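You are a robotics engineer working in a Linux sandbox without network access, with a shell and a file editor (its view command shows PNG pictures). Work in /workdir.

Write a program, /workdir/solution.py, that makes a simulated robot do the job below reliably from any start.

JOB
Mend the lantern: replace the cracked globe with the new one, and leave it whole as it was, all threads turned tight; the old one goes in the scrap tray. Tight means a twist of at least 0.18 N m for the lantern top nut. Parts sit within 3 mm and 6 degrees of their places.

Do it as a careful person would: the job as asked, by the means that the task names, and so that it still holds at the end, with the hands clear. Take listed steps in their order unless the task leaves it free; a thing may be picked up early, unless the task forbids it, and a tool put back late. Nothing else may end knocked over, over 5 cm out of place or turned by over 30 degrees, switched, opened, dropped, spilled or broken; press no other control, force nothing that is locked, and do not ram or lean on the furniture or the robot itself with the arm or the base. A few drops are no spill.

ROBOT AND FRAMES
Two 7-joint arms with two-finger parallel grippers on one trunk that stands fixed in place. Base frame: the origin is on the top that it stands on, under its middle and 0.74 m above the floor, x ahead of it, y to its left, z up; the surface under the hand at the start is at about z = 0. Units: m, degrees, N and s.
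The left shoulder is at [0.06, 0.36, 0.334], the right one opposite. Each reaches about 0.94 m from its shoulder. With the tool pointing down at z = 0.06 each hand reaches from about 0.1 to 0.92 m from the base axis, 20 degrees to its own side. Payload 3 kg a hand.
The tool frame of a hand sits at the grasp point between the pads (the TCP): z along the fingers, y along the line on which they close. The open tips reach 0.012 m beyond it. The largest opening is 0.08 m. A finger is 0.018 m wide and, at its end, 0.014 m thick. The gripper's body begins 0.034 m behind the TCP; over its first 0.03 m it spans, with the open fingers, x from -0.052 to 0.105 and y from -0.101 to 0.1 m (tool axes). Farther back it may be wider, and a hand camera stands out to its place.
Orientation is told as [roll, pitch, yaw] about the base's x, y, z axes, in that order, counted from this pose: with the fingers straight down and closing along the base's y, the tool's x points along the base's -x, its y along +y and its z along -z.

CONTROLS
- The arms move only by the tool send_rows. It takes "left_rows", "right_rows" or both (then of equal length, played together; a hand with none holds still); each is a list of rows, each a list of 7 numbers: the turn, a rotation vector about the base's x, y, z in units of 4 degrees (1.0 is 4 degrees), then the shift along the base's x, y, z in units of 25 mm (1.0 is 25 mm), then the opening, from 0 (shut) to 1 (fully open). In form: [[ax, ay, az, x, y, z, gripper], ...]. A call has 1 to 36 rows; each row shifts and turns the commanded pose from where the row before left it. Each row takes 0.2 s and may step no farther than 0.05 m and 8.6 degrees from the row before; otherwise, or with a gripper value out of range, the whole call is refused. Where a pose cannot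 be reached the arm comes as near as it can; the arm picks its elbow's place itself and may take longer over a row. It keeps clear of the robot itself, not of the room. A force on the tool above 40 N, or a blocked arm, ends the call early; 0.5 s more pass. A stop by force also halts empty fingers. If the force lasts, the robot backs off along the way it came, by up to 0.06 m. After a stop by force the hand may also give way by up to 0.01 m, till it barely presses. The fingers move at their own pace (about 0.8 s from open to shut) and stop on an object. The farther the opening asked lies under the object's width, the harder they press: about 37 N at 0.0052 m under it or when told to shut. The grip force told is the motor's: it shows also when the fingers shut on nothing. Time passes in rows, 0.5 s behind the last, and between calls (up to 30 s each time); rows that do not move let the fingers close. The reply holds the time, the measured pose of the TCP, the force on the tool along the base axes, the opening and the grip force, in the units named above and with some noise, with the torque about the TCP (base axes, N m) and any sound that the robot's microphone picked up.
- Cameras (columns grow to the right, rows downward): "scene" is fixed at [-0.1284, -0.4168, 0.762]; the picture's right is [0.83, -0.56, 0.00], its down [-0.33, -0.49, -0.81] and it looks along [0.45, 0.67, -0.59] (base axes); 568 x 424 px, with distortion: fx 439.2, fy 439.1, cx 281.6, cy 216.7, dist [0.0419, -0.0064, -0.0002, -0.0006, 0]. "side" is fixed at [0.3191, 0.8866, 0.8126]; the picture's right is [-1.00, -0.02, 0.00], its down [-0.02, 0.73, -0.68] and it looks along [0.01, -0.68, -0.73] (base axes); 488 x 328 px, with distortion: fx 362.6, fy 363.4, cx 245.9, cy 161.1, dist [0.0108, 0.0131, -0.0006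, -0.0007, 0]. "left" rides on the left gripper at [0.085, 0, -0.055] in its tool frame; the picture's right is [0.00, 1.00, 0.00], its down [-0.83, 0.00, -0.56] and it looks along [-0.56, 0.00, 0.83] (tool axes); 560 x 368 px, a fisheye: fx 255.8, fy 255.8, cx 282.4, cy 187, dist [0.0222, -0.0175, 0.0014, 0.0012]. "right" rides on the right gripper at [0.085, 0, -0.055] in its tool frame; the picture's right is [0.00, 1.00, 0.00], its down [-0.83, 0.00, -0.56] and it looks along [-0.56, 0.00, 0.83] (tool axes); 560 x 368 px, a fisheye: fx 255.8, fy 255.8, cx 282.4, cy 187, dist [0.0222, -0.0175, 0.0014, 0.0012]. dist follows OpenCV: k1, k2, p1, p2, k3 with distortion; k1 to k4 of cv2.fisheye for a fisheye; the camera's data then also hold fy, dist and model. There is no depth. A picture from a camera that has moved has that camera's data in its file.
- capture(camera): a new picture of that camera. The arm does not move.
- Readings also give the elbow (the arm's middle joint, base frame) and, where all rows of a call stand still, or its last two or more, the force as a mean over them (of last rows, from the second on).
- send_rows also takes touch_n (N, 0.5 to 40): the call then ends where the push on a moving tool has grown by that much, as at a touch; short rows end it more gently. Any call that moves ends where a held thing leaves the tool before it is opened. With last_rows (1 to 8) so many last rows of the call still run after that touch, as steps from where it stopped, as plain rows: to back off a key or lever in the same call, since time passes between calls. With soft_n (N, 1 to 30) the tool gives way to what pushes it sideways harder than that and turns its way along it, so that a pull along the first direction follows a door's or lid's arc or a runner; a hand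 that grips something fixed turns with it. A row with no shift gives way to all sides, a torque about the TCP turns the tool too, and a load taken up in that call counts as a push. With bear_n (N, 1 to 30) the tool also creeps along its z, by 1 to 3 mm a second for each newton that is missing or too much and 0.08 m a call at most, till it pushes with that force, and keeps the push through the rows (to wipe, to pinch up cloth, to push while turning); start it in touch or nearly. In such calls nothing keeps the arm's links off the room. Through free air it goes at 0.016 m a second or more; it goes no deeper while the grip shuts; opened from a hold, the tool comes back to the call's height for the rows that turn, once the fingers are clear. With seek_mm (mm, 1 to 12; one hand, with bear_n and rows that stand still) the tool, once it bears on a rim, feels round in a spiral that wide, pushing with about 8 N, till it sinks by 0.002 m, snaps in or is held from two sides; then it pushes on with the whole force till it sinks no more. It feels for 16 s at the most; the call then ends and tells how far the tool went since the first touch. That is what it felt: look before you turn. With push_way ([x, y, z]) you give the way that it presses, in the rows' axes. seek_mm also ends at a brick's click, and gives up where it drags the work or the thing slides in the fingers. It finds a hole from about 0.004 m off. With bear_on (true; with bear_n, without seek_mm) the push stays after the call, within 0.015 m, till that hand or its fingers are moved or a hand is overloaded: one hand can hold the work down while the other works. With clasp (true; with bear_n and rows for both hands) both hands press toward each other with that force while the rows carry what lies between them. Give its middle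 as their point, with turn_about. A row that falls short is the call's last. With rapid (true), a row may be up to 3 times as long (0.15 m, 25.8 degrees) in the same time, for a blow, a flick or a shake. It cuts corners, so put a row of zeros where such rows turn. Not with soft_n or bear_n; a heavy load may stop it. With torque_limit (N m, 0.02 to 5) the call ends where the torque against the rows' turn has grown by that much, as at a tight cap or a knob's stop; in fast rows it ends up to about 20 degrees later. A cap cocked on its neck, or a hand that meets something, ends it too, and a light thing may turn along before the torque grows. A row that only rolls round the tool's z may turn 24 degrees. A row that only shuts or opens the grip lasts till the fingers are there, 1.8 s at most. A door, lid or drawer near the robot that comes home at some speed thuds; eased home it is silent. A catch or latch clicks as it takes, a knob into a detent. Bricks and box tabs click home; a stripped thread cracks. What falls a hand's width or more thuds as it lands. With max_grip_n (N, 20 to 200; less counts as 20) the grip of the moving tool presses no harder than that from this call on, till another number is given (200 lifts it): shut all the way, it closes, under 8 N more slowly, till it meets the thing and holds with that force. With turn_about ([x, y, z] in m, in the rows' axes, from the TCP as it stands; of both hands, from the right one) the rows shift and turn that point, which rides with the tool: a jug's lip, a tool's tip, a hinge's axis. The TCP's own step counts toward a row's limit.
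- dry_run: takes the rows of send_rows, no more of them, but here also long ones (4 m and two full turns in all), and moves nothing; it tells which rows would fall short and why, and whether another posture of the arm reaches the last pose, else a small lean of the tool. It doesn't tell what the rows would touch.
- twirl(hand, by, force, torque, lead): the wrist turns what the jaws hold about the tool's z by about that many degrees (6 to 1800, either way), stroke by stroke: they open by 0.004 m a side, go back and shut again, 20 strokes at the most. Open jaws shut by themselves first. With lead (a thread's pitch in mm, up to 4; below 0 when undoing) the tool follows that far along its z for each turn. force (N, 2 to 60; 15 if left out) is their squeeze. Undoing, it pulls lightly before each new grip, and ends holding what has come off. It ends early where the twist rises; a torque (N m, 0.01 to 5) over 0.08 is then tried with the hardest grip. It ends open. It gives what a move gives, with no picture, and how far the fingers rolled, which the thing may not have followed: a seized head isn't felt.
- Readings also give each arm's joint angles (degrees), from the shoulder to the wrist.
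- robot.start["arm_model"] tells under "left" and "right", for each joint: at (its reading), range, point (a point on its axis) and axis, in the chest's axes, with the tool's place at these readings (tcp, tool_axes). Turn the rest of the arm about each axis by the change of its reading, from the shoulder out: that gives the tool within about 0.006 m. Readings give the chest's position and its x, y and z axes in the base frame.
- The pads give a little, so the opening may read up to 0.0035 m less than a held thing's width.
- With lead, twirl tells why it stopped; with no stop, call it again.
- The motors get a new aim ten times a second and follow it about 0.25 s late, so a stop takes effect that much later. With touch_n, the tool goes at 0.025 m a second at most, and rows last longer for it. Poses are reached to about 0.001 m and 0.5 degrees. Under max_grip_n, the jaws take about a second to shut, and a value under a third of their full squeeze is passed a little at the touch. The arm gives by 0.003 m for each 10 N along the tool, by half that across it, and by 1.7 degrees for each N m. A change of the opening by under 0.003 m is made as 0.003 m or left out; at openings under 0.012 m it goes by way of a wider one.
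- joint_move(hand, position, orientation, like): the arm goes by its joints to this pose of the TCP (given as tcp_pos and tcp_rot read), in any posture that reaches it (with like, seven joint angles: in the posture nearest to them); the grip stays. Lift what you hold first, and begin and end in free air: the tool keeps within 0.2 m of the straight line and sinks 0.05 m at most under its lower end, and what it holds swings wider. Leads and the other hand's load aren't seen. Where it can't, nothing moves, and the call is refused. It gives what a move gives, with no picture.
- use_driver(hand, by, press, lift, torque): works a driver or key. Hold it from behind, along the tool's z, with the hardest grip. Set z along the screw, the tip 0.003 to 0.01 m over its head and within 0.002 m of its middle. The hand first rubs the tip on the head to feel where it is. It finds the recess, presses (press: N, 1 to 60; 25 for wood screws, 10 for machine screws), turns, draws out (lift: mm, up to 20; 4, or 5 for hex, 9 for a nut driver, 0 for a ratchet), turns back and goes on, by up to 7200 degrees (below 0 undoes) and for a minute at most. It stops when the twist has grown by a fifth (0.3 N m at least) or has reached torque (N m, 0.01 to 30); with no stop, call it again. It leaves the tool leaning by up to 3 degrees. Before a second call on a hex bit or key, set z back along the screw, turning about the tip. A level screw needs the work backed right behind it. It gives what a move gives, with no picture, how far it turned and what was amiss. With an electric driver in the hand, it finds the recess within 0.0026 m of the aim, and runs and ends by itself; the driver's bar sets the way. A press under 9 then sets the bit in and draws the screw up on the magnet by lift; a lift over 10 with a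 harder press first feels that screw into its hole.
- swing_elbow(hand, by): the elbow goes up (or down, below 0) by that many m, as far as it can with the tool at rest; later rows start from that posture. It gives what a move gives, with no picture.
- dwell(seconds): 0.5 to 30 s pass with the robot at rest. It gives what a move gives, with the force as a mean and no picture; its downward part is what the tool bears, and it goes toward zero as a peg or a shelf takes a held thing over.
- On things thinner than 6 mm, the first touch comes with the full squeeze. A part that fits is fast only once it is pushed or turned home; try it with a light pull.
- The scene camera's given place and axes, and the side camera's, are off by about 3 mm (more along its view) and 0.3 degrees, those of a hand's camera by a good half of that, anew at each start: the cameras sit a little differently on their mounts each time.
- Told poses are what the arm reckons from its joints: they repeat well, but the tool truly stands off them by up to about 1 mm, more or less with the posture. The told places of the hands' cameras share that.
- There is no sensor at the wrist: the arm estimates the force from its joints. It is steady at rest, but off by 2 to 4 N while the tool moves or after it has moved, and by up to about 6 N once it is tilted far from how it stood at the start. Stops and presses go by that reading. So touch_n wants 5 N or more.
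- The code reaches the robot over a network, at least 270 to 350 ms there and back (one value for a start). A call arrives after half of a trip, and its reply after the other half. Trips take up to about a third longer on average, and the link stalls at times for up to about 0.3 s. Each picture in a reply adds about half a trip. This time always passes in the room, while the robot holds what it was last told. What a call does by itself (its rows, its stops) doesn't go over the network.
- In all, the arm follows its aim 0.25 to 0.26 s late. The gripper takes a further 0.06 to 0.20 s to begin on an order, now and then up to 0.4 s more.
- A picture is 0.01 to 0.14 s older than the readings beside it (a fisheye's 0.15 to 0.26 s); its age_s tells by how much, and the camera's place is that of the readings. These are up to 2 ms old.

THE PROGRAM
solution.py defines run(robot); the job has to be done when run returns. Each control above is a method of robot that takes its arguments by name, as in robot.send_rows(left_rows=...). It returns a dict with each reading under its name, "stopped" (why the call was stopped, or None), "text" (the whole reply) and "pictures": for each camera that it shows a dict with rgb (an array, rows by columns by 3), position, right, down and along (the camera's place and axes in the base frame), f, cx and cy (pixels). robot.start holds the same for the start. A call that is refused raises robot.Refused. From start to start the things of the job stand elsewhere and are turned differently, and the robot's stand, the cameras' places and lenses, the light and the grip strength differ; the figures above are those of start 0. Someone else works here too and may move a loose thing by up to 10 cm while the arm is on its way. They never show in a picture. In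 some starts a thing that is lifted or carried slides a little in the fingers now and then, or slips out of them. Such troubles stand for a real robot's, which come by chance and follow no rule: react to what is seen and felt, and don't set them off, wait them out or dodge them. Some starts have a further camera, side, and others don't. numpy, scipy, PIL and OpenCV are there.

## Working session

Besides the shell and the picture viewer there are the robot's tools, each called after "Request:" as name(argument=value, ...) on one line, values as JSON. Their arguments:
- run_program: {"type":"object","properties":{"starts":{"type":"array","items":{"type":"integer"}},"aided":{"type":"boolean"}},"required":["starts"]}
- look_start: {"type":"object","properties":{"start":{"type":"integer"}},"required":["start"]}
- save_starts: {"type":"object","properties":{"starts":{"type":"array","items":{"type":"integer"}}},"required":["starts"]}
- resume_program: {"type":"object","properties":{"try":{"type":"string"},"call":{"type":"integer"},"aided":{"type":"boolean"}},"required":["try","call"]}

Start 0 reads:
t: 0.0
left_tcp_pos: [0.4844, 0.495, 0.4635]
left_tcp_rot: [0.0, 0.0, 0.0]
left_force: [0.0, 0.0, 0.1]
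left_moment: [0.01, -0.01, 0.0]
left_grip_width: 0.08
left_grip_force: 0.0
left_joint angles: [-17.5, -20.9, -0.1, 121.3, -0.1, 79.6, -17.6]
left_elbow: [0.0258, 0.349, 0.6591]
right_tcp_pos: [0.4831, 0.0437, 0.4202]
right_tcp_rot: [-0.1, 0.0, 0.0]
right_force: [0.0, 0.0, 0.0]
right_moment: [-0.02, 0.01, 0.0]
right_grip_width: 0.08
right_grip_force: 0.1
right_joint angles: [38.8, 4.0, 5.0, 100.4, -0.4, 75.6, 43.9]
right_elbow: [0.1369, -0.2891, 0.6429]
chest position: [0.0001, 0.0, 0.334]
chest axes: [[1.0, -0.0004, 0.0], [0.0004, 1.0, 0.0], [0.0, 0.0, 1.0]]
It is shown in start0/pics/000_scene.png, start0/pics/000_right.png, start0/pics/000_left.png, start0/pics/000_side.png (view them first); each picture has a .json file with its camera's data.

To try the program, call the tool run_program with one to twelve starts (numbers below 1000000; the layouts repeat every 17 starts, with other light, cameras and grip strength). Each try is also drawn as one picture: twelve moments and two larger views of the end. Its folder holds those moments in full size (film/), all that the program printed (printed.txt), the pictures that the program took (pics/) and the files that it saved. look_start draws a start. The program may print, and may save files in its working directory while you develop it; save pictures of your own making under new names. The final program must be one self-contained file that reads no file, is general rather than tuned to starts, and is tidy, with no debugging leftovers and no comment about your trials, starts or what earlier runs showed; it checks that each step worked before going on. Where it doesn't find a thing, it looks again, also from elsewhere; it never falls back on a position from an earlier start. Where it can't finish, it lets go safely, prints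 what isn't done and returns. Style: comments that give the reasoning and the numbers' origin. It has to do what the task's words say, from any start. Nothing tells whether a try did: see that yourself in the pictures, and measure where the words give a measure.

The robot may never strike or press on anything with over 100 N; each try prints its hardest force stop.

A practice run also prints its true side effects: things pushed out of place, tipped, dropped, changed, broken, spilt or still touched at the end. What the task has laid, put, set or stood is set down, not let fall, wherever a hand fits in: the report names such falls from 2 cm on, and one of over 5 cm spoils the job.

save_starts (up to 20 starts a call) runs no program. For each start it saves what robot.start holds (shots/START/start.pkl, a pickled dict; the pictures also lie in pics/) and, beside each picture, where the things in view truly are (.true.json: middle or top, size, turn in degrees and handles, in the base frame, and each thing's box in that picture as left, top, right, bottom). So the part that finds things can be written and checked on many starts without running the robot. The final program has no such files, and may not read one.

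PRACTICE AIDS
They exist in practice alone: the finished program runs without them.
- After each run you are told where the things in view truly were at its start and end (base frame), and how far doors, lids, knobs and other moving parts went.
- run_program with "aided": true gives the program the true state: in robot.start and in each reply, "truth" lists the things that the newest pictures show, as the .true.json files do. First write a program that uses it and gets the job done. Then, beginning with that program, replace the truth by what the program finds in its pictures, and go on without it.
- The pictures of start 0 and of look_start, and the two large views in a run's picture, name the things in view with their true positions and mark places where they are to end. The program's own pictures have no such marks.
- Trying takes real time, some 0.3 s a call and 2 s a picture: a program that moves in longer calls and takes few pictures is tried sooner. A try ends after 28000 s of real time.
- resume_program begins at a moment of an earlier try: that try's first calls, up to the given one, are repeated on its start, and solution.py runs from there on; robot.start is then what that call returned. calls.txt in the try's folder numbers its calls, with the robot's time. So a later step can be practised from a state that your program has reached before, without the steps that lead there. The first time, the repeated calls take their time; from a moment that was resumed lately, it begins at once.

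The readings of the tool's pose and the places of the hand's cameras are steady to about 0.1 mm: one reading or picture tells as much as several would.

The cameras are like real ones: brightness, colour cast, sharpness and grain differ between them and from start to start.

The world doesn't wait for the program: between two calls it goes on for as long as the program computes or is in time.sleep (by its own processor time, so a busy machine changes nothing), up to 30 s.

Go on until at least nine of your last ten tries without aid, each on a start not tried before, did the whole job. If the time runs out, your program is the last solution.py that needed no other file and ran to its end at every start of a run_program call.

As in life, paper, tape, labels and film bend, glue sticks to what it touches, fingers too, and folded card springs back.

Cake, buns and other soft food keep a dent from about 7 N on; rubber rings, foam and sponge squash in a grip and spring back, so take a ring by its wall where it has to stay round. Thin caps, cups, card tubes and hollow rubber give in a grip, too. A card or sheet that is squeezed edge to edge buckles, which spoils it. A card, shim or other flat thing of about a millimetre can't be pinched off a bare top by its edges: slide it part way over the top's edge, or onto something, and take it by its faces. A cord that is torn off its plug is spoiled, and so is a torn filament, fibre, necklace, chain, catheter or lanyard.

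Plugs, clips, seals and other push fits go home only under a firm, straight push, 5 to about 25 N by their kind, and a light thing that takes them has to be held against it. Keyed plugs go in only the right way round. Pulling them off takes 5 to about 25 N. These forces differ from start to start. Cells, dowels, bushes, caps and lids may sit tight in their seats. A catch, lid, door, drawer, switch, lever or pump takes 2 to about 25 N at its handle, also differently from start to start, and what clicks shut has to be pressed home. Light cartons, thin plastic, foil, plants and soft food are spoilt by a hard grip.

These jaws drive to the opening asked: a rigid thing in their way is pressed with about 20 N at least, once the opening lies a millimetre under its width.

```bash
cd /workdir; ls -laR . | head -50; nproc; free -g; python3 -c "import cv2, scipy, numpy; print(cv2.__version__, scipy.__version__, numpy.__version__)"; for f in start0/pics/*.json; do echo $f; cat $f; echo; done
```

```text
.:
total 16
drwxr-xr-x  4 agent agent 4096 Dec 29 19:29 .
drwxr-xr-x 22 root  root  4096 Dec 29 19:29 ..
drwxr-xr-x  2 agent agent 4096 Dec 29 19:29 pics
drwxr-xr-x  3 agent agent 4096 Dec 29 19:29 start0

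./pics:
total 8
drwxr-xr-x 2 agent agent 4096 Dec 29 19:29 .
drwxr-xr-x 4 agent agent 4096 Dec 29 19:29 ..

./start0:
total 12
drwxr-xr-x 3 agent agent 4096 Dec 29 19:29 .
drwxr-xr-x 4 agent agent 4096 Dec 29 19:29 ..
drwxr-xr-x 2 agent agent 4096 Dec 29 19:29 pics

./start0/pics:
total 1164
drwxr-xr-x 2 agent agent   4096 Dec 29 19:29 .
drwxr-xr-x 3 agent agent   4096 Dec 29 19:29 ..
-rw-r--r-- 1 agent agent    269 Jan  1  1970 000_left.json
-rw-r--r-- 1 agent agent 313662 Jan  1  1970 000_left.png
-rw-r--r-- 1 agent agent    270 Jan  1  1970 000_right.json
-rw-r--r-- 1 agent agent 304500 Jan  1  1970 000_right.png
-rw-r--r-- 1 agent agent    278 Jan  1  1970 000_scene.json
-rw-r--r-- 1 agent agent 276161 Jan  1  1970 000_scene.png
-rw-r--r-- 1 agent agent    276 Jan  1  1970 000_side.json
-rw-r--r-- 1 agent agent 266017 Jan  1  1970 000_side.png
2
               total        used        free      shared  buff/cache   available
Mem:               3           0           3           0           0           3
Swap:              0           0           0
4.12.0 1.16.1 2.3.5
start0/pics/000_left.json
{"position": [0.3989, 0.4955, 0.5178], "right": [0.0005, 1.0, -0.0006], "down": [0.8278, 0.0, 0.5611], "along": [0.5611, -0.0007, -0.8278], "f": 255.8, "cx": 282.4, "cy": 187.0, "fy": 255.8, "dist": [0.0222, -0.0175, 0.0014, 0.0012], "model": "fisheye", "age_s": 0.234}
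start0/pics/000_right.json
{"position": [0.3984, 0.0426, 0.4754], "right": [0.0004, 1.0, -0.0022], "down": [0.8282, 0.001, 0.5606], "along": [0.5606, -0.002, -0.8282], "f": 255.8, "cx": 282.4, "cy": 187.0, "fy": 255.8, "dist": [0.0222, -0.0175, 0.0014, 0.0012], "model": "fisheye", "age_s": 0.194}
start0/pics/000_scene.json
{"position": [-0.1284, -0.4168, 0.762], "right": [0.831, -0.5562, 0.0], "down": [-0.3257, -0.4867, -0.8106], "along": [0.4509, 0.6736, -0.5856], "f": 439.2, "cx": 281.6, "cy": 216.7, "fy": 439.1, "dist": [0.0419, -0.0064, -0.0002, -0.0006, 0], "model": "radial", "age_s": 0.074}
start0/pics/000_side.json
{"position": [0.3191, 0.8866, 0.8126], "right": [-0.9998, -0.021, 0.0], "down": [-0.0153, 0.731, -0.6822], "along": [0.0143, -0.6821, -0.7311], "f": 362.6, "cx": 245.9, "cy": 161.1, "fy": 363.4, "dist": [0.0108, 0.0131, -0.0006, -0.0007, 0], "model": "radial", "age_s": 0.099}
```

View /workdir/start0/pics/000_scene.png

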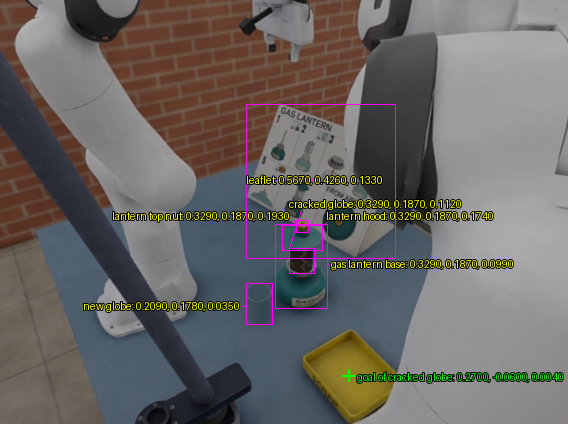

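View /workdir/start0/pics/000_right.png

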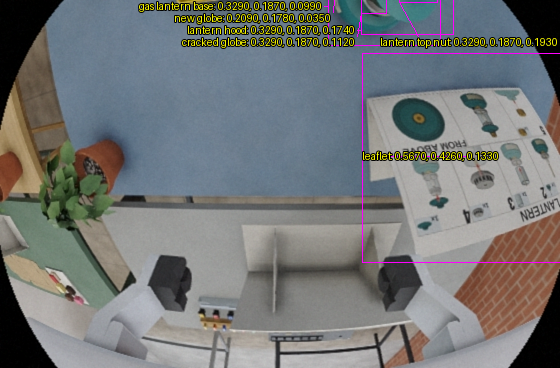

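View /workdir/start0/pics/000_left.png

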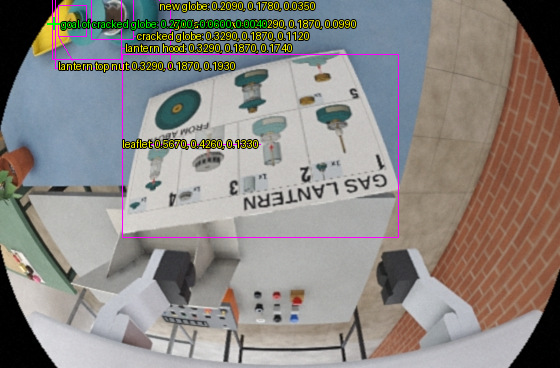

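View /workdir/start0/pics/000_side.png

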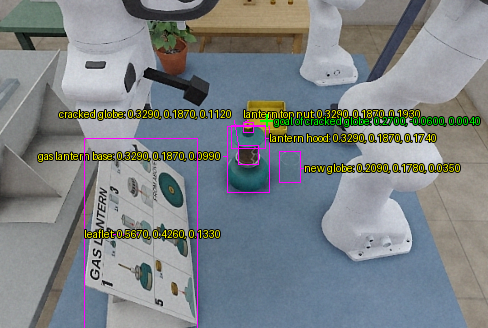

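Request:
save_starts(starts=[0,1,2,3,4,5,6,7,8,9,10,11,12,13,14,15,16])

```text
shots/0: start.pkl, pics/000_scene.true.json, pics/000_right.true.json, pics/000_left.true.json, pics/000_side.true.json
shots/1: start.pkl, pics/000_scene.true.json, pics/000_right.true.json, pics/000_left.true.json, pics/000_side.true.json
shots/2: start.pkl, pics/000_scene.true.json, pics/000_right.true.json, pics/000_left.true.json, pics/000_side.true.json
shots/3: start.pkl, pics/000_scene.true.json, pics/000_right.true.json, pics/000_left.true.json, pics/000_side.true.json
shots/4: start.pkl, pics/000_scene.true.json, pics/000_right.true.json, pics/000_left.true.json, pics/000_side.true.json
shots/5: start.pkl, pics/000_scene.true.json, pics/000_right.true.json, pics/000_left.true.json, pics/000_side.true.json
shots/6: start.pkl, pics/000_scene.true.json, pics/000_right.true.json, pics/000_left.true.json, pics/000_side.true.json
shots/7: start.pkl, pics/000_scene.true.json, pics/000_right.true.json, pics/000_left.true.json, pics/000_side.true.json
shots/8: start.pkl, pics/000_scene.true.json, pics/000_right.true.json, pics/000_left.true.json, pics/000_side.true.json
shots/9: start.pkl, pics/000_scene.true.json, pics/000_right.true.json, pics/000_left.true.json, pics/000_side.true.json
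shots/10: start.pkl, pics/000_scene.true.json, pics/000_right.true.json, pics/000_left.true.json, pics/000_side.true.json
shots/11: start.pkl, pics/000_scene.true.json, pics/000_right.true.json, pics/000_left.true.json, pics/000_side.true.json
shots/12: start.pkl, pics/000_scene.true.json, pics/000_right.true.json, pics/000_left.true.json, pics/000_side.true.json
shots/13: start.pkl, pics/000_scene.true.json, pics/000_right.true.json, pics/000_left.true.json, pics/000_side.true.json
shots/14: start.pkl, pics/000_scene.true.json, pics/000_right.true.json, pics/000_left.true.json, pics/000_side.true.json
shots/15: start.pkl, pics/000_scene.true.json, pics/000_right.true.json, pics/000_left.true.json, pics/000_side.true.json
shots/16: start.pkl, pics/000_scene.true.json, pics/000_right.true.json, pics/000_left.true.json, pics/000_side.true.json
```

```bash
cd /workdir; ls shots/0 shots/0/pics; cat shots/0/pics/000_scene.true.json; echo; python3 -c "
import pickle
s=pickle.load(open('shots/0/start.pkl','rb'))
for k,v in s.items():
    if k=='pictures':
        for c,p in v.items(): print(c,{a:(b.shape if a=='rgb' else b) for a,b in p.items()})
    else: print(k,repr(v))
"
```

```text
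shots/0:
pics
start.pkl

shots/0/pics:
000_left.json
000_left.png
000_left.true.json
000_right.json
000_right.png
000_right.true.json
000_scene.json
000_scene.png
000_scene.true.json
000_side.json
000_side.png
000_side.true.json
{"time_s": 0.0, "things": [{"name": "gas lantern base", "centre": [0.329, 0.187, 0.099], "size": [0.12, 0.12, 0.197], "yaw": -11.0, "tilt": 0, "foot_top_z": [0.0, 0.197], "box": [275, 224, 327, 308]}, {"name": "new globe", "centre": [0.209, 0.178, 0.035], "size": [0.056, 0.056, 0.07], "yaw": -62.0, "tilt": 0, "foot_top_z": [0.0, 0.07], "box": [246, 283, 272, 324]}, {"name": "lantern hood", "centre": [0.329, 0.187, 0.174], "size": [0.088, 0.088, 0.025], "yaw": -11.0, "tilt": 0, "foot_top_z": [0.162, 0.187], "box": [282, 225, 322, 250]}, {"name": "lantern top nut", "centre": [0.329, 0.187, 0.193], "size": [0.026, 0.025, 0.013], "yaw": -11.0, "tilt": 0, "foot_top_z": [0.187, 0.2], "box": [296, 220, 308, 232]}, {"name": "cracked globe", "centre": [0.329, 0.187, 0.112], "size": [0.056, 0.056, 0.07], "yaw": -11.0, "tilt": 0, "foot_top_z": [0.077, 0.147], "box": [289, 248, 314, 273]}, {"name": "scrap tray", "top": [0.27, -0.06, 0.004], "size": [0.14, 0.12], "yaw": -90.0}, {"name": "leaflet", "centre": [0.567, 0.426, 0.133], "size": [0.42, 0.193, 0.265], "yaw": -78.0, "tilt": 0, "foot_top_z": [0.0, 0.265], "box": [246, 104, 395, 258]}]}
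stopped None
text 't: 0.0\nleft_tcp_pos: [0.4844, 0.495, 0.4635]\nleft_tcp_rot: [0.0, 0.0, 0.0]\nleft_force: [0.0, 0.0, 0.1]\nleft_moment: [0.01, -0.01, 0.0]\nleft_grip_width: 0.08\nleft_grip_force: 0.0\nleft_joint angles: [-17.5, -20.9, -0.1, 121.3, -0.1, 79.6, -17.6]\nleft_elbow: [0.0258, 0.349, 0.6591]\nright_tcp_pos: [0.4831, 0.0437, 0.4202]\nright_tcp_rot: [-0.1, 0.0, 0.0]\nright_force: [0.0, 0.0, 0.0]\nright_moment: [-0.02, 0.01, 0.0]\nright_grip_width: 0.08\nright_grip_force: 0.1\nright_joint angles: [38.8, 4.0, 5.0, 100.4, -0.4, 75.6, 43.9]\nright_elbow: [0.1369, -0.2891, 0.6429]\nchest position: [0.0001, 0.0, 0.334]\nchest axes: [[1.0, -0.0004, 0.0], [0.0004, 1.0, 0.0], [0.0, 0.0, 1.0]]'
t 0.0
left_tcp_pos [0.4844, 0.495, 0.4635]
left_tcp_rot [0.0, 0.0, 0.0]
left_force [0.0, 0.0, 0.1]
left_moment [0.01, -0.01, 0.0]
left_grip_width 0.08
left_grip_force 0.0
left_joint angles [-17.5, -20.9, -0.1, 121.3, -0.1, 79.6, -17.6]
left_elbow [0.0258, 0.349, 0.6591]
right_tcp_pos [0.4831, 0.0437, 0.4202]
right_tcp_rot [-0.1, 0.0, 0.0]
right_force [0.0, 0.0, 0.0]
right_moment [-0.02, 0.01, 0.0]
right_grip_width 0.08
right_grip_force 0.1
right_joint angles [38.8, 4.0, 5.0, 100.4, -0.4, 75.6, 43.9]
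right_elbow [0.1369, -0.2891, 0.6429]
chest position [0.0001, 0.0, 0.334]
chest axes [[1.0, -0.0004, 0.0], [0.0004, 1.0, 0.0], [0.0, 0.0, 1.0]]
scene {'position': array([-0.1284, -0.4168,  0.762 ]), 'right': array([ 0.831 , -0.5562,  0.    ]), 'down': array([-0.3257, -0.4867, -0.8106]), 'along': array([ 0.4509,  0.6736, -0.5856]), 'f': 439.2, 'cx': 281.6, 'cy': 216.7, 'fy': 439.1, 'dist': array([ 0.0419, -0.0064, -0.0002, -0.0006,  0.    ]), 'model': 'radial', 'age_s': 0.074, 'rgb': (424, 568, 3)}
right {'position': array([0.3984, 0.0426, 0.4754]), 'right': array([ 4.0e-04,  1.0e+00, -2.2e-03]), 'down': array([0.8282, 0.001 , 0.5606]), 'along': array([ 0.5606, -0.002 , -0.8282]), 'f': 255.8, 'cx': 282.4, 'cy': 187.0, 'fy': 255.8, 'dist': array([ 0.0222, -0.0175,  0.0014,  0.0012]), 'model': 'fisheye', 'age_s': 0.194, 'rgb': (368, 560, 3)}
left {'position': array([0.3989, 0.4955, 0.5178]), 'right': array([ 5.e-04,  1.e+00, -6.e-04]), 'down': array([0.8278, 0.    , 0.5611]), 'along': array([ 5.611e-01, -7.000e-04, -8.278e-01]), 'f': 255.8, 'cx': 282.4, 'cy': 187.0, 'fy': 255.8, 'dist': array([ 0.0222, -0.0175,  0.0014,  0.0012]), 'model': 'fisheye', 'age_s': 0.234, 'rgb': (368, 560, 3)}
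side {'position': array([0.3191, 0.8866, 0.8126]), 'right': array([-0.9998, -0.021 ,  0.    ]), 'down': array([-0.0153,  0.731 , -0.6822]), 'along': array([ 0.0143, -0.6821, -0.7311]), 'f': 362.6, 'cx': 245.9, 'cy': 161.1, 'fy': 363.4, 'dist': array([ 0.0108,  0.0131, -0.0006, -0.0007,  0.    ]), 'model': 'radial', 'age_s': 0.099, 'rgb': (328, 488, 3)}
arm_model {'left': {'at': [-17.55, -20.87, -0.11, 121.26, -0.05, 79.58, -17.62], 'range': [[-164.0, 164.0], [-99.0, 99.0], [-164.0, 164.0], [6.0, 174.0], [-164.0, 164.0], [-33.0, 179.0], [-209.0, 119.0]], 'point': [[0.06, 0.36, 0.0], [0.06, 0.36, 0.0], [-0.0473, 0.3261, 0.2953], [0.0261, 0.3494, 0.3247], [0.4002, 0.4685, 0.3366], [0.4002, 0.4685, 0.3366], [0.4841, 0.4952, 0.2296]], 'axis': [[0.0, 0.0, -1.0], [-0.3015, 0.9535, 0.0], [0.3397, 0.1074, -0.9344], [-0.3032, 0.9529, -0.0007], [-0.9373, -0.2981, 0.1803], [-0.3031, 0.953, 0.0002], [-0.0005, -0.0004, 1.0]], 'slides': [False, False, False, False, False, False, False], 'tcp': [0.4842, 0.4952, 0.1296], 'tool_axes': [[-1.0, -0.0003, -0.0005], [-0.0004, 1.0, 0.0003], [0.0005, 0.0004, -1.0]]}, 'right': {'at': [38.84, 4.05, 5.03, 100.43, -0.41, 75.61, 43.93], 'range': [[-164.0, 164.0], [-99.0, 99.0], [-164.0, 164.0], [6.0, 174.0], [-164.0, 164.0], [-33.0, 179.0], [-209.0, 119.0]], 'point': [[0.06, -0.36, 0.0], [0.06, -0.36, 0.0], [0.0774, -0.346, 0.3152], [0.1367, -0.289, 0.3094], [0.4196, -0.017, 0.2934], [0.4196, -0.017, 0.2934], [0.4829, 0.0439, 0.1863]], 'axis': [[0.0, 0.0, 1.0], [-0.6271, 0.7789, 0.0], [0.055, 0.0443, 0.9975], [-0.6928, 0.7211, 0.0062], [0.6971, 0.672, -0.2498], [-0.6941, 0.7198, -0.0007], [-0.0004, -0.0014, -1.0]], 'slides': [False, False, False, False, False, False, False], 'tcp': [0.4829, 0.0438, 0.0863], 'tool_axes': [[-1.0, -0.0005, 0.0004], [-0.0005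, 1.0, -0.0014], [-0.0004, -0.0014, -1.0]]}}
```

```bash
cd /workdir; mkdir -p dev; python3 -c "
import pickle,json,glob
for i in range(17):
    s=pickle.load(open(f'shots/{i}/start.pkl','rb'))
    th={}
    for f in glob.glob(f'shots/{i}/pics/*.true.json'):
        for t in json.load(open(f))['things']: th[t['name']]=t
    print('==',i,list(s['pictures']),'L',s['left_tcp_pos'],s['left_tcp_rot'],'R',s['right_tcp_pos'],s['right_tcp_rot'],'chest',s['chest position'], 'scene',s['pictures']['scene']['position'], s['pictures']['scene']['rgb'].shape, s['pictures']['left']['rgb'].shape,s['pictures']['left']['model'])
    for n,t in th.items(): print('   ',n,t.get('centre',t.get('top')),t['size'],t['yaw'],t.get('foot_top_z'))
"
python3 -c "
import cv2,numpy as np
ims=[]
for i in range(17):
    im=cv2.imread(f'shots/{i}/pics/000_scene.png'); im=cv2.resize(im,(568,424)); cv2.putText(im,str(i),(5,25),0,0.9,(0,255,255),2); ims.append(im)
ims.append(ims[0]*0)
cv2.imwrite('dev/m1.png',np.vstack([np.hstack(ims[r*3:r*3+3]) for r in range(3)]))
cv2.imwrite('dev/m2.png',np.vstack([np.hstack(ims[r*3:r*3+3]) for r in range(3,6)]))
"
```

```text
== 0 ['scene', 'right', 'left', 'side'] L [0.4844, 0.495, 0.4635] [0.0, 0.0, 0.0] R [0.4831, 0.0437, 0.4202] [-0.1, 0.0, 0.0] chest [0.0001, 0.0, 0.334] scene [-0.1284 -0.4168  0.762 ] (424, 568, 3) (368, 560, 3) fisheye
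    gas lantern base [0.329, 0.187, 0.099] [0.12, 0.12, 0.197] -11.0 [0.0, 0.197]
    new globe [0.209, 0.178, 0.035] [0.056, 0.056, 0.07] -62.0 [0.0, 0.07]
    lantern hood [0.329, 0.187, 0.174] [0.088, 0.088, 0.025] -11.0 [0.162, 0.187]
    lantern top nut [0.329, 0.187, 0.193] [0.026, 0.025, 0.013] -11.0 [0.187, 0.2]
    cracked globe [0.329, 0.187, 0.112] [0.056, 0.056, 0.07] -11.0 [0.077, 0.147]
    scrap tray [0.27, -0.06, 0.004] [0.14, 0.12] -90.0 None
    leaflet [0.567, 0.426, 0.133] [0.42, 0.193, 0.265] -78.0 [0.0, 0.265]
== 1 ['scene', 'right', 'left', 'side'] L [0.4941, 0.3991, 0.4113] [0.0, -0.2, 0.0] R [0.4815, -0.0551, 0.4333] [0.2, 0.2, 0.0] chest [0.0, 0.0002, 0.3339] scene [ 0.5998 -0.7494  1.105 ] (424, 568, 3) (368, 560, 3) fisheye
    gas lantern base [0.278, 0.079, 0.099] [0.12, 0.12, 0.197] -42.0 [0.0, 0.197]
    new globe [0.123, 0.197, 0.035] [0.056, 0.056, 0.07] -84.0 [0.0, 0.07]
    lantern hood [0.278, 0.079, 0.174] [0.088, 0.088, 0.025] -42.0 [0.162, 0.187]
    lantern top nut [0.278, 0.079, 0.193] [0.026, 0.025, 0.013] -42.0 [0.187, 0.2]
    cracked globe [0.278, 0.079, 0.112] [0.056, 0.056, 0.07] -42.0 [0.077, 0.147]
    scrap tray [0.27, -0.16, 0.004] [0.14, 0.12] -90.0 None
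    leaflet [0.607, 0.33, 0.133] [0.42, 0.193, 0.265] -87.0 [0.0, 0.265]
== 2 ['scene', 'right', 'left', 'side'] L [0.402, 0.4295, 0.3774] [0.0, 0.0, 0.0] R [0.485, -0.0043, 0.4328] [0.0, 0.0, -0.1] chest [0.0001, -0.0002, 0.334] scene [-0.1974 -0.3102  0.8594] (424, 568, 3) (368, 560, 3) fisheye
    gas lantern base [0.207, 0.118, 0.099] [0.12, 0.12, 0.197] -153.0 [0.0, 0.197]
    new globe [0.336, 0.104, 0.035] [0.056, 0.056, 0.07] -125.0 [0.0, 0.07]
    lantern hood [0.207, 0.118, 0.174] [0.088, 0.088, 0.025] -153.0 [0.162, 0.187]
    lantern top nut [0.207, 0.118, 0.193] [0.026, 0.025, 0.013] -153.0 [0.187, 0.2]
    cracked globe [0.207, 0.118, 0.112] [0.056, 0.056, 0.07] -153.0 [0.077, 0.147]
    scrap tray [0.336, -0.091, 0.004] [0.14, 0.12] -63.0 None
    leaflet [0.596, 0.244, 0.133] [0.42, 0.193, 0.265] -94.0 [0.0, 0.265]
== 3 ['scene', 'right', 'left', 'side'] L [0.4086, 0.3807, 0.4402] [0.0, 0.1, 0.0] R [0.5573, 0.0071, 0.4269] [0.0, 0.0, 0.1] chest [-0.0001, -0.0001, 0.334] scene [0.0023 0.973  1.241 ] (424, 568, 3) (368, 560, 3) fisheye
    gas lantern base [0.378, 0.156, 0.099] [0.12, 0.12, 0.197] -60.0 [0.0, 0.197]
    new globe [0.213, 0.275, 0.035] [0.056, 0.056, 0.07] -71.0 [0.0, 0.07]
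    lantern hood [0.378, 0.156, 0.174] [0.088, 0.088, 0.025] -60.0 [0.162, 0.187]
    lantern top nut [0.378, 0.156, 0.193] [0.026, 0.025, 0.013] -60.0 [0.187, 0.2]
    cracked globe [0.378, 0.156, 0.112] [0.056, 0.056, 0.07] -60.0 [0.077, 0.147]
    scrap tray [0.27, -0.06, 0.004] [0.14, 0.12] -90.0 None
    leaflet [0.595, 0.45, 0.133] [0.42, 0.193, 0.265] -95.0 [0.0, 0.265]
== 4 ['scene', 'right', 'left', 'side'] L [0.4931, 0.3993, 0.3701] [0.0, -0.1, 0.0] R [0.4853, -0.0033, 0.4062] [0.0, 0.0, -0.1] chest [-0.0001, -0.0, 0.334] scene [ 0.34   -0.6601  0.6842] (424, 568, 3) (368, 560, 3) fisheye
    gas lantern base [0.275, 0.11, 0.099] [0.12, 0.12, 0.197] -62.0 [0.0, 0.197]
    new globe [0.218, 0.18, 0.035] [0.056, 0.056, 0.07] -88.0 [0.0, 0.07]
    vent ring [0.275, 0.11, 0.152] [0.058, 0.058, 0.021] -62.0 [0.141, 0.162]
    lantern hood [0.275, 0.11, 0.174] [0.088, 0.088, 0.025] -62.0 [0.162, 0.187]
    lantern top nut [0.275, 0.11, 0.193] [0.026, 0.025, 0.013] -62.0 [0.187, 0.2]
    cracked globe [0.275, 0.11, 0.112] [0.056, 0.056, 0.07] -62.0 [0.077, 0.147]
    scrap tray [0.27, -0.16, 0.004] [0.14, 0.12] -90.0 None
    leaflet [0.562, 0.245, 0.133] [0.42, 0.193, 0.265] -77.0 [0.0, 0.265]
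== 5 ['scene', 'right', 'left', 'side'] L [0.4157, 0.3462, 0.3938] [0.0, 0.0, 0.0] R [0.6304, -0.0418, 0.363] [0.0, 0.0, 0.0] chest [-0.0002, -0.0, 0.334] scene [1.1056 0.7845 1.0695] (424, 568, 3) (368, 560, 3) fisheye
    gas lantern base [0.548, 0.17, 0.099] [0.12, 0.12, 0.197] 25.0 [0.0, 0.197]
    new globe [0.406, 0.009, 0.035] [0.056, 0.056, 0.07] 64.0 [0.0, 0.07]
    lantern hood [0.548, 0.17, 0.174] [0.088, 0.088, 0.025] 25.0 [0.162, 0.187]
    lantern top nut [0.548, 0.17, 0.193] [0.026, 0.025, 0.013] 25.0 [0.187, 0.2]
    cracked globe [0.548, 0.17, 0.112] [0.056, 0.056, 0.07] 25.0 [0.077, 0.147]
    scrap tray [0.38, 0.31, 0.015] [0.15, 0.13, 0.03] 90.0 [0.0, 0.03]
== 6 ['scene', 'right', 'left', 'side'] L [0.3723, 0.4082, 0.4277] [0.0, 0.0, -0.1] R [0.4848, -0.0039, 0.3909] [0.0, 0.0, 0.0] chest [0.0001, 0.0, 0.334] scene [0.0504 0.8127 0.8977] (424, 568, 3) (368, 560, 3) fisheye
    gas lantern base [0.197, 0.097, 0.099] [0.12, 0.12, 0.197] -111.0 [0.0, 0.197]
    new globe [0.283, 0.17, 0.035] [0.056, 0.056, 0.07] -72.0 [0.0, 0.07]
    lantern hood [0.197, 0.097, 0.174] [0.088, 0.088, 0.025] -111.0 [0.162, 0.187]
    lantern top nut [0.197, 0.097, 0.193] [0.026, 0.025, 0.013] -111.0 [0.187, 0.2]
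    cracked globe [0.197, 0.097, 0.112] [0.056, 0.056, 0.07] -111.0 [0.077, 0.147]
    scrap tray [0.32, -0.11, 0.015] [0.15, 0.13, 0.03] -90.0 [0.0, 0.03]
    leaflet [0.61, 0.366, 0.133] [0.42, 0.193, 0.265] -100.0 [0.0, 0.265]
== 7 ['scene', 'right', 'left', 'side'] L [0.4924, 0.2714, 0.3815] [0.0, 0.0, 0.0] R [0.6236, -0.1364, 0.4378] [0.0, 0.0, 0.0] chest [0.0001, 0.0002, 0.3339] scene [ 0.7335 -0.5687  0.6494] (424, 568, 3) (368, 560, 3) fisheye
    gas lantern base [0.3, 0.071, 0.099] [0.12, 0.12, 0.197] -43.0 [0.0, 0.197]
    new globe [0.272, 0.202, 0.035] [0.056, 0.056, 0.07] -60.0 [0.0, 0.07]
    vent ring [0.3, 0.071, 0.152] [0.058, 0.058, 0.021] -43.0 [0.141, 0.162]
    lantern hood [0.3, 0.071, 0.174] [0.088, 0.088, 0.025] -43.0 [0.162, 0.187]
    lantern top nut [0.3, 0.071, 0.193] [0.026, 0.025, 0.013] -43.0 [0.187, 0.2]
    cracked globe [0.3, 0.071, 0.112] [0.056, 0.056, 0.07] -43.0 [0.077, 0.147]
    scrap tray [0.27, -0.16, 0.004] [0.14, 0.12] -90.0 None
    leaflet [0.529, 0.247, 0.133] [0.42, 0.193, 0.265] -89.0 [0.0, 0.265]
== 8 ['scene', 'right', 'left', 'side'] L [0.5752, 0.3768, 0.3548] [0.0, 0.0, 0.0] R [0.5924, -0.1395, 0.3574] [0.0, 0.1, 0.1] chest [0.0001, -0.0001, 0.334] scene [0.2387 0.7824 0.8556] (424, 568, 3) (368, 560, 3) fisheye
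    gas lantern base [0.269, 0.07, 0.099] [0.12, 0.12, 0.197] -158.0 [0.0, 0.197]
    new globe [0.436, 0.154, 0.035] [0.056, 0.056, 0.07] -110.0 [0.0, 0.07]
    lantern hood [0.269, 0.07, 0.174] [0.088, 0.088, 0.025] -158.0 [0.162, 0.187]
    lantern top nut [0.269, 0.07, 0.193] [0.026, 0.025, 0.013] -158.0 [0.187, 0.2]
    cracked globe [0.269, 0.07, 0.112] [0.056, 0.056, 0.07] -158.0 [0.077, 0.147]
    scrap tray [0.32, -0.21, 0.015] [0.15, 0.13, 0.03] -90.0 [0.0, 0.03]
    leaflet [0.63, 0.301, 0.133] [0.42, 0.193, 0.265] -101.0 [0.0, 0.265]
    potted parsley [0.68, -0.527, 0.121] [0.181, 0.192, 0.243] -69.0 [0.0, 0.243]
== 9 ['scene', 'right', 'left', 'side'] L [0.4943, 0.3555, 0.3639] [0.0, -0.1, -0.1] R [0.5329, -0.1285, 0.4312] [0.0, 0.0, 0.0] chest [0.0, -0.0, 0.3339] scene [0.2478 0.8339 0.6927] (424, 568, 3) (368, 560, 3) fisheye
    gas lantern base [0.273, 0.08, 0.099] [0.12, 0.12, 0.197] -138.0 [0.0, 0.197]
    new globe [0.383, 0.065, 0.035] [0.056, 0.056, 0.07] -108.0 [0.0, 0.07]
    vent ring [0.273, 0.08, 0.152] [0.058, 0.058, 0.021] -138.0 [0.141, 0.162]
    lantern hood [0.273, 0.08, 0.174] [0.088, 0.088, 0.025] -138.0 [0.162, 0.187]
    lantern top nut [0.273, 0.08, 0.193] [0.026, 0.025, 0.013] -138.0 [0.187, 0.2]
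    cracked globe [0.273, 0.08, 0.112] [0.056, 0.056, 0.07] -138.0 [0.077, 0.147]
    scrap tray [0.255, -0.147, 0.004] [0.14, 0.12] 62.0 None
    leaflet [0.62, 0.203, 0.133] [0.42, 0.193, 0.265] -104.0 [0.0, 0.265]
== 10 ['scene', 'right', 'left', 'side'] L [0.4494, 0.5132, 0.3768] [-0.1, 0.1, 0.0] R [0.6005, -0.0194, 0.4103] [-0.1, 0.0, -0.1] chest [-0.0, 0.0001, 0.334] scene [-0.0788 -0.2311  0.8776] (424, 568, 3) (368, 560, 3) fisheye
    gas lantern base [0.309, 0.141, 0.099] [0.12, 0.12, 0.197] -71.0 [0.0, 0.197]
    new globe [0.245, 0.342, 0.035] [0.056, 0.056, 0.07] -81.0 [0.0, 0.07]
    vent ring [0.309, 0.141, 0.152] [0.058, 0.058, 0.021] -71.0 [0.141, 0.162]
    lantern hood [0.309, 0.141, 0.174] [0.088, 0.088, 0.025] -71.0 [0.162, 0.187]
    lantern top nut [0.309, 0.141, 0.193] [0.026, 0.025, 0.013] -71.0 [0.187, 0.2]
    cracked globe [0.309, 0.141, 0.112] [0.056, 0.056, 0.07] -71.0 [0.077, 0.147]
    scrap tray [0.27, -0.06, 0.004] [0.14, 0.12] -90.0 None
    leaflet [0.611, 0.326, 0.133] [0.42, 0.193, 0.265] -90.0 [0.0, 0.265]
    potted parsley [0.63, -0.377, 0.121] [0.181, 0.192, 0.243] -69.0 [0.0, 0.243]
== 11 ['scene', 'right', 'left', 'side'] L [0.4243, 0.4595, 0.3994] [0.0, 0.0, -0.1] R [0.627, 0.0152, 0.367] [0.0, 0.0, -0.1] chest [0.0, 0.0002, 0.3341] scene [-0.1475  0.9717  0.93  ] (424, 568, 3) (368, 560, 3) fisheye
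    gas lantern base [0.376, 0.183, 0.099] [0.12, 0.12, 0.197] -49.0 [0.0, 0.197]
    new globe [0.415, 0.283, 0.035] [0.056, 0.056, 0.07] -75.0 [0.0, 0.07]
    lantern hood [0.376, 0.183, 0.174] [0.088, 0.088, 0.025] -49.0 [0.162, 0.187]
    lantern top nut [0.376, 0.183, 0.193] [0.026, 0.025, 0.013] -49.0 [0.187, 0.2]
    cracked globe [0.376, 0.183, 0.112] [0.056, 0.056, 0.07] -49.0 [0.077, 0.147]
    scrap tray [0.32, -0.06, 0.004] [0.14, 0.12] -90.0 None
    leaflet [0.623, 0.268, 0.133] [0.42, 0.193, 0.265] -85.0 [0.0, 0.265]
== 12 ['scene', 'right', 'left', 'side'] L [0.4081, 0.4605, 0.3913] [0.0, 0.0, 0.0] R [0.568, 0.0744, 0.3586] [0.0, 0.0, 0.0] chest [-0.0, -0.0001, 0.3341] scene [ 1.2423 -0.6606  1.2462] (424, 568, 3) (368, 560, 3) fisheye
    gas lantern base [0.193, 0.136, 0.099] [0.12, 0.12, 0.197] -149.0 [0.0, 0.197]
    new globe [0.486, 0.175, 0.028] [0.056, 0.056, 0.07] -11.0 [-0.007, 0.063]
    vent ring [0.194, 0.136, 0.152] [0.058, 0.058, 0.021] -150.0 [0.141, 0.162]
    lantern hood [0.193, 0.136, 0.175] [0.088, 0.088, 0.025] -149.0 [0.162, 0.187]
    lantern top nut [0.193, 0.136, 0.193] [0.026, 0.025, 0.013] -149.0 [0.187, 0.2]
    cracked globe [0.194, 0.136, 0.112] [0.056, 0.056, 0.07] -150.0 [0.077, 0.147]
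    scrap tray [0.27, -0.16, 0.004] [0.14, 0.12] -90.0 None
    leaflet [0.605, 0.242, 0.133] [0.42, 0.193, 0.265] -81.0 [0.0, 0.265]
== 13 ['scene', 'right', 'left', 'side'] L [0.4749, 0.3854, 0.4588] [0.0, 0.0, -0.1] R [0.4835, -0.0356, 0.4371] [0.1, -0.1, 0.0] chest [0.0001, 0.0001, 0.3339] scene [ 0.2731 -0.589   0.8236] (424, 568, 3) (368, 560, 3) fisheye
    gas lantern base [0.202, 0.092, 0.099] [0.12, 0.12, 0.197] -93.0 [0.0, 0.197]
    new globe [0.295, 0.15, 0.035] [0.056, 0.056, 0.07] -65.0 [0.0, 0.07]
    lantern hood [0.202, 0.092, 0.174] [0.088, 0.088, 0.025] -93.0 [0.162, 0.187]
    lantern top nut [0.202, 0.092, 0.193] [0.026, 0.025, 0.013] -93.0 [0.187, 0.2]
    cracked globe [0.202, 0.092, 0.112] [0.056, 0.056, 0.07] -93.0 [0.077, 0.147]
    scrap tray [0.352, -0.135, 0.004] [0.14, 0.12] 110.0 None
    leaflet [0.561, 0.239, 0.133] [0.42, 0.193, 0.265] -70.0 [0.0, 0.265]
== 14 ['scene', 'right', 'left', 'side'] L [0.3998, 0.3956, 0.4383] [0.0, 0.0, -0.1] R [0.4846, -0.017, 0.4093] [0.0, 0.0, 0.0] chest [-0.0, 0.0001, 0.3339] scene [0.0752 0.8393 0.6909] (424, 568, 3) (368, 560, 3) fisheye
    gas lantern base [0.236, 0.13, 0.099] [0.12, 0.12, 0.197] -114.0 [0.0, 0.197]
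    new globe [0.267, 0.216, 0.035] [0.056, 0.056, 0.07] -122.0 [0.0, 0.07]
    vent ring [0.236, 0.13, 0.152] [0.058, 0.058, 0.021] -114.0 [0.141, 0.162]
    lantern hood [0.236, 0.13, 0.174] [0.088, 0.088, 0.025] -114.0 [0.162, 0.187]
    lantern top nut [0.236, 0.13, 0.193] [0.026, 0.025, 0.013] -114.0 [0.187, 0.2]
    cracked globe [0.236, 0.13, 0.112] [0.056, 0.056, 0.07] -114.0 [0.077, 0.147]
    scrap tray [0.22, -0.21, 0.004] [0.14, 0.12] -90.0 None
    leaflet [0.516, 0.277, 0.133] [0.42, 0.193, 0.265] -98.0 [0.0, 0.265]
== 15 ['scene', 'right', 'left', 'side'] L [0.5994, 0.3323, 0.4549] [0.0, 0.0, 0.0] R [0.6532, -0.1944, 0.3993] [0.0, 0.0, 0.0] chest [0.0001, 0.0001, 0.3339] scene [0.1649 1.057  0.9453] (424, 568, 3) (368, 560, 3) fisheye
    gas lantern base [0.268, 0.079, 0.099] [0.12, 0.12, 0.197] -134.0 [0.0, 0.197]
    new globe [0.382, 0.15, 0.035] [0.056, 0.056, 0.07] -93.0 [0.0, 0.07]
    lantern hood [0.268, 0.079, 0.174] [0.088, 0.088, 0.025] -134.0 [0.162, 0.187]
    lantern top nut [0.268, 0.079, 0.193] [0.026, 0.025, 0.013] -134.0 [0.187, 0.2]
    cracked globe [0.268, 0.079, 0.112] [0.056, 0.056, 0.07] -134.0 [0.077, 0.147]
    scrap tray [0.316, -0.192, 0.004] [0.14, 0.12] -92.0 None
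    leaflet [0.651, 0.211, 0.133] [0.42, 0.193, 0.265] -98.0 [0.0, 0.265]
== 16 ['scene', 'right', 'left', 'side'] L [0.5261, 0.4387, 0.407] [0.0, 0.0, -0.1] R [0.4827, -0.0445, 0.4473] [0.0, 0.0, 0.0] chest [0.0, -0.0, 0.334] scene [0.2031 0.8123 0.7391] (424, 568, 3) (368, 560, 3) fisheye
    gas lantern base [0.319, 0.116, 0.099] [0.12, 0.12, 0.197] -140.0 [0.0, 0.197]
    new globe [0.41, 0.208, 0.035] [0.056, 0.056, 0.07] -98.0 [0.0, 0.07]
    lantern hood [0.319, 0.116, 0.174] [0.088, 0.088, 0.025] -140.0 [0.162, 0.187]
    lantern top nut [0.319, 0.116, 0.193] [0.026, 0.025, 0.013] -140.0 [0.187, 0.2]
    cracked globe [0.319, 0.116, 0.112] [0.056, 0.056, 0.07] -140.0 [0.077, 0.147]
    scrap tray [0.32, -0.21, 0.004] [0.14, 0.12] -90.0 None
    leaflet [0.666, 0.193, 0.133] [0.42, 0.193, 0.265] -92.0 [0.0, 0.265]
```

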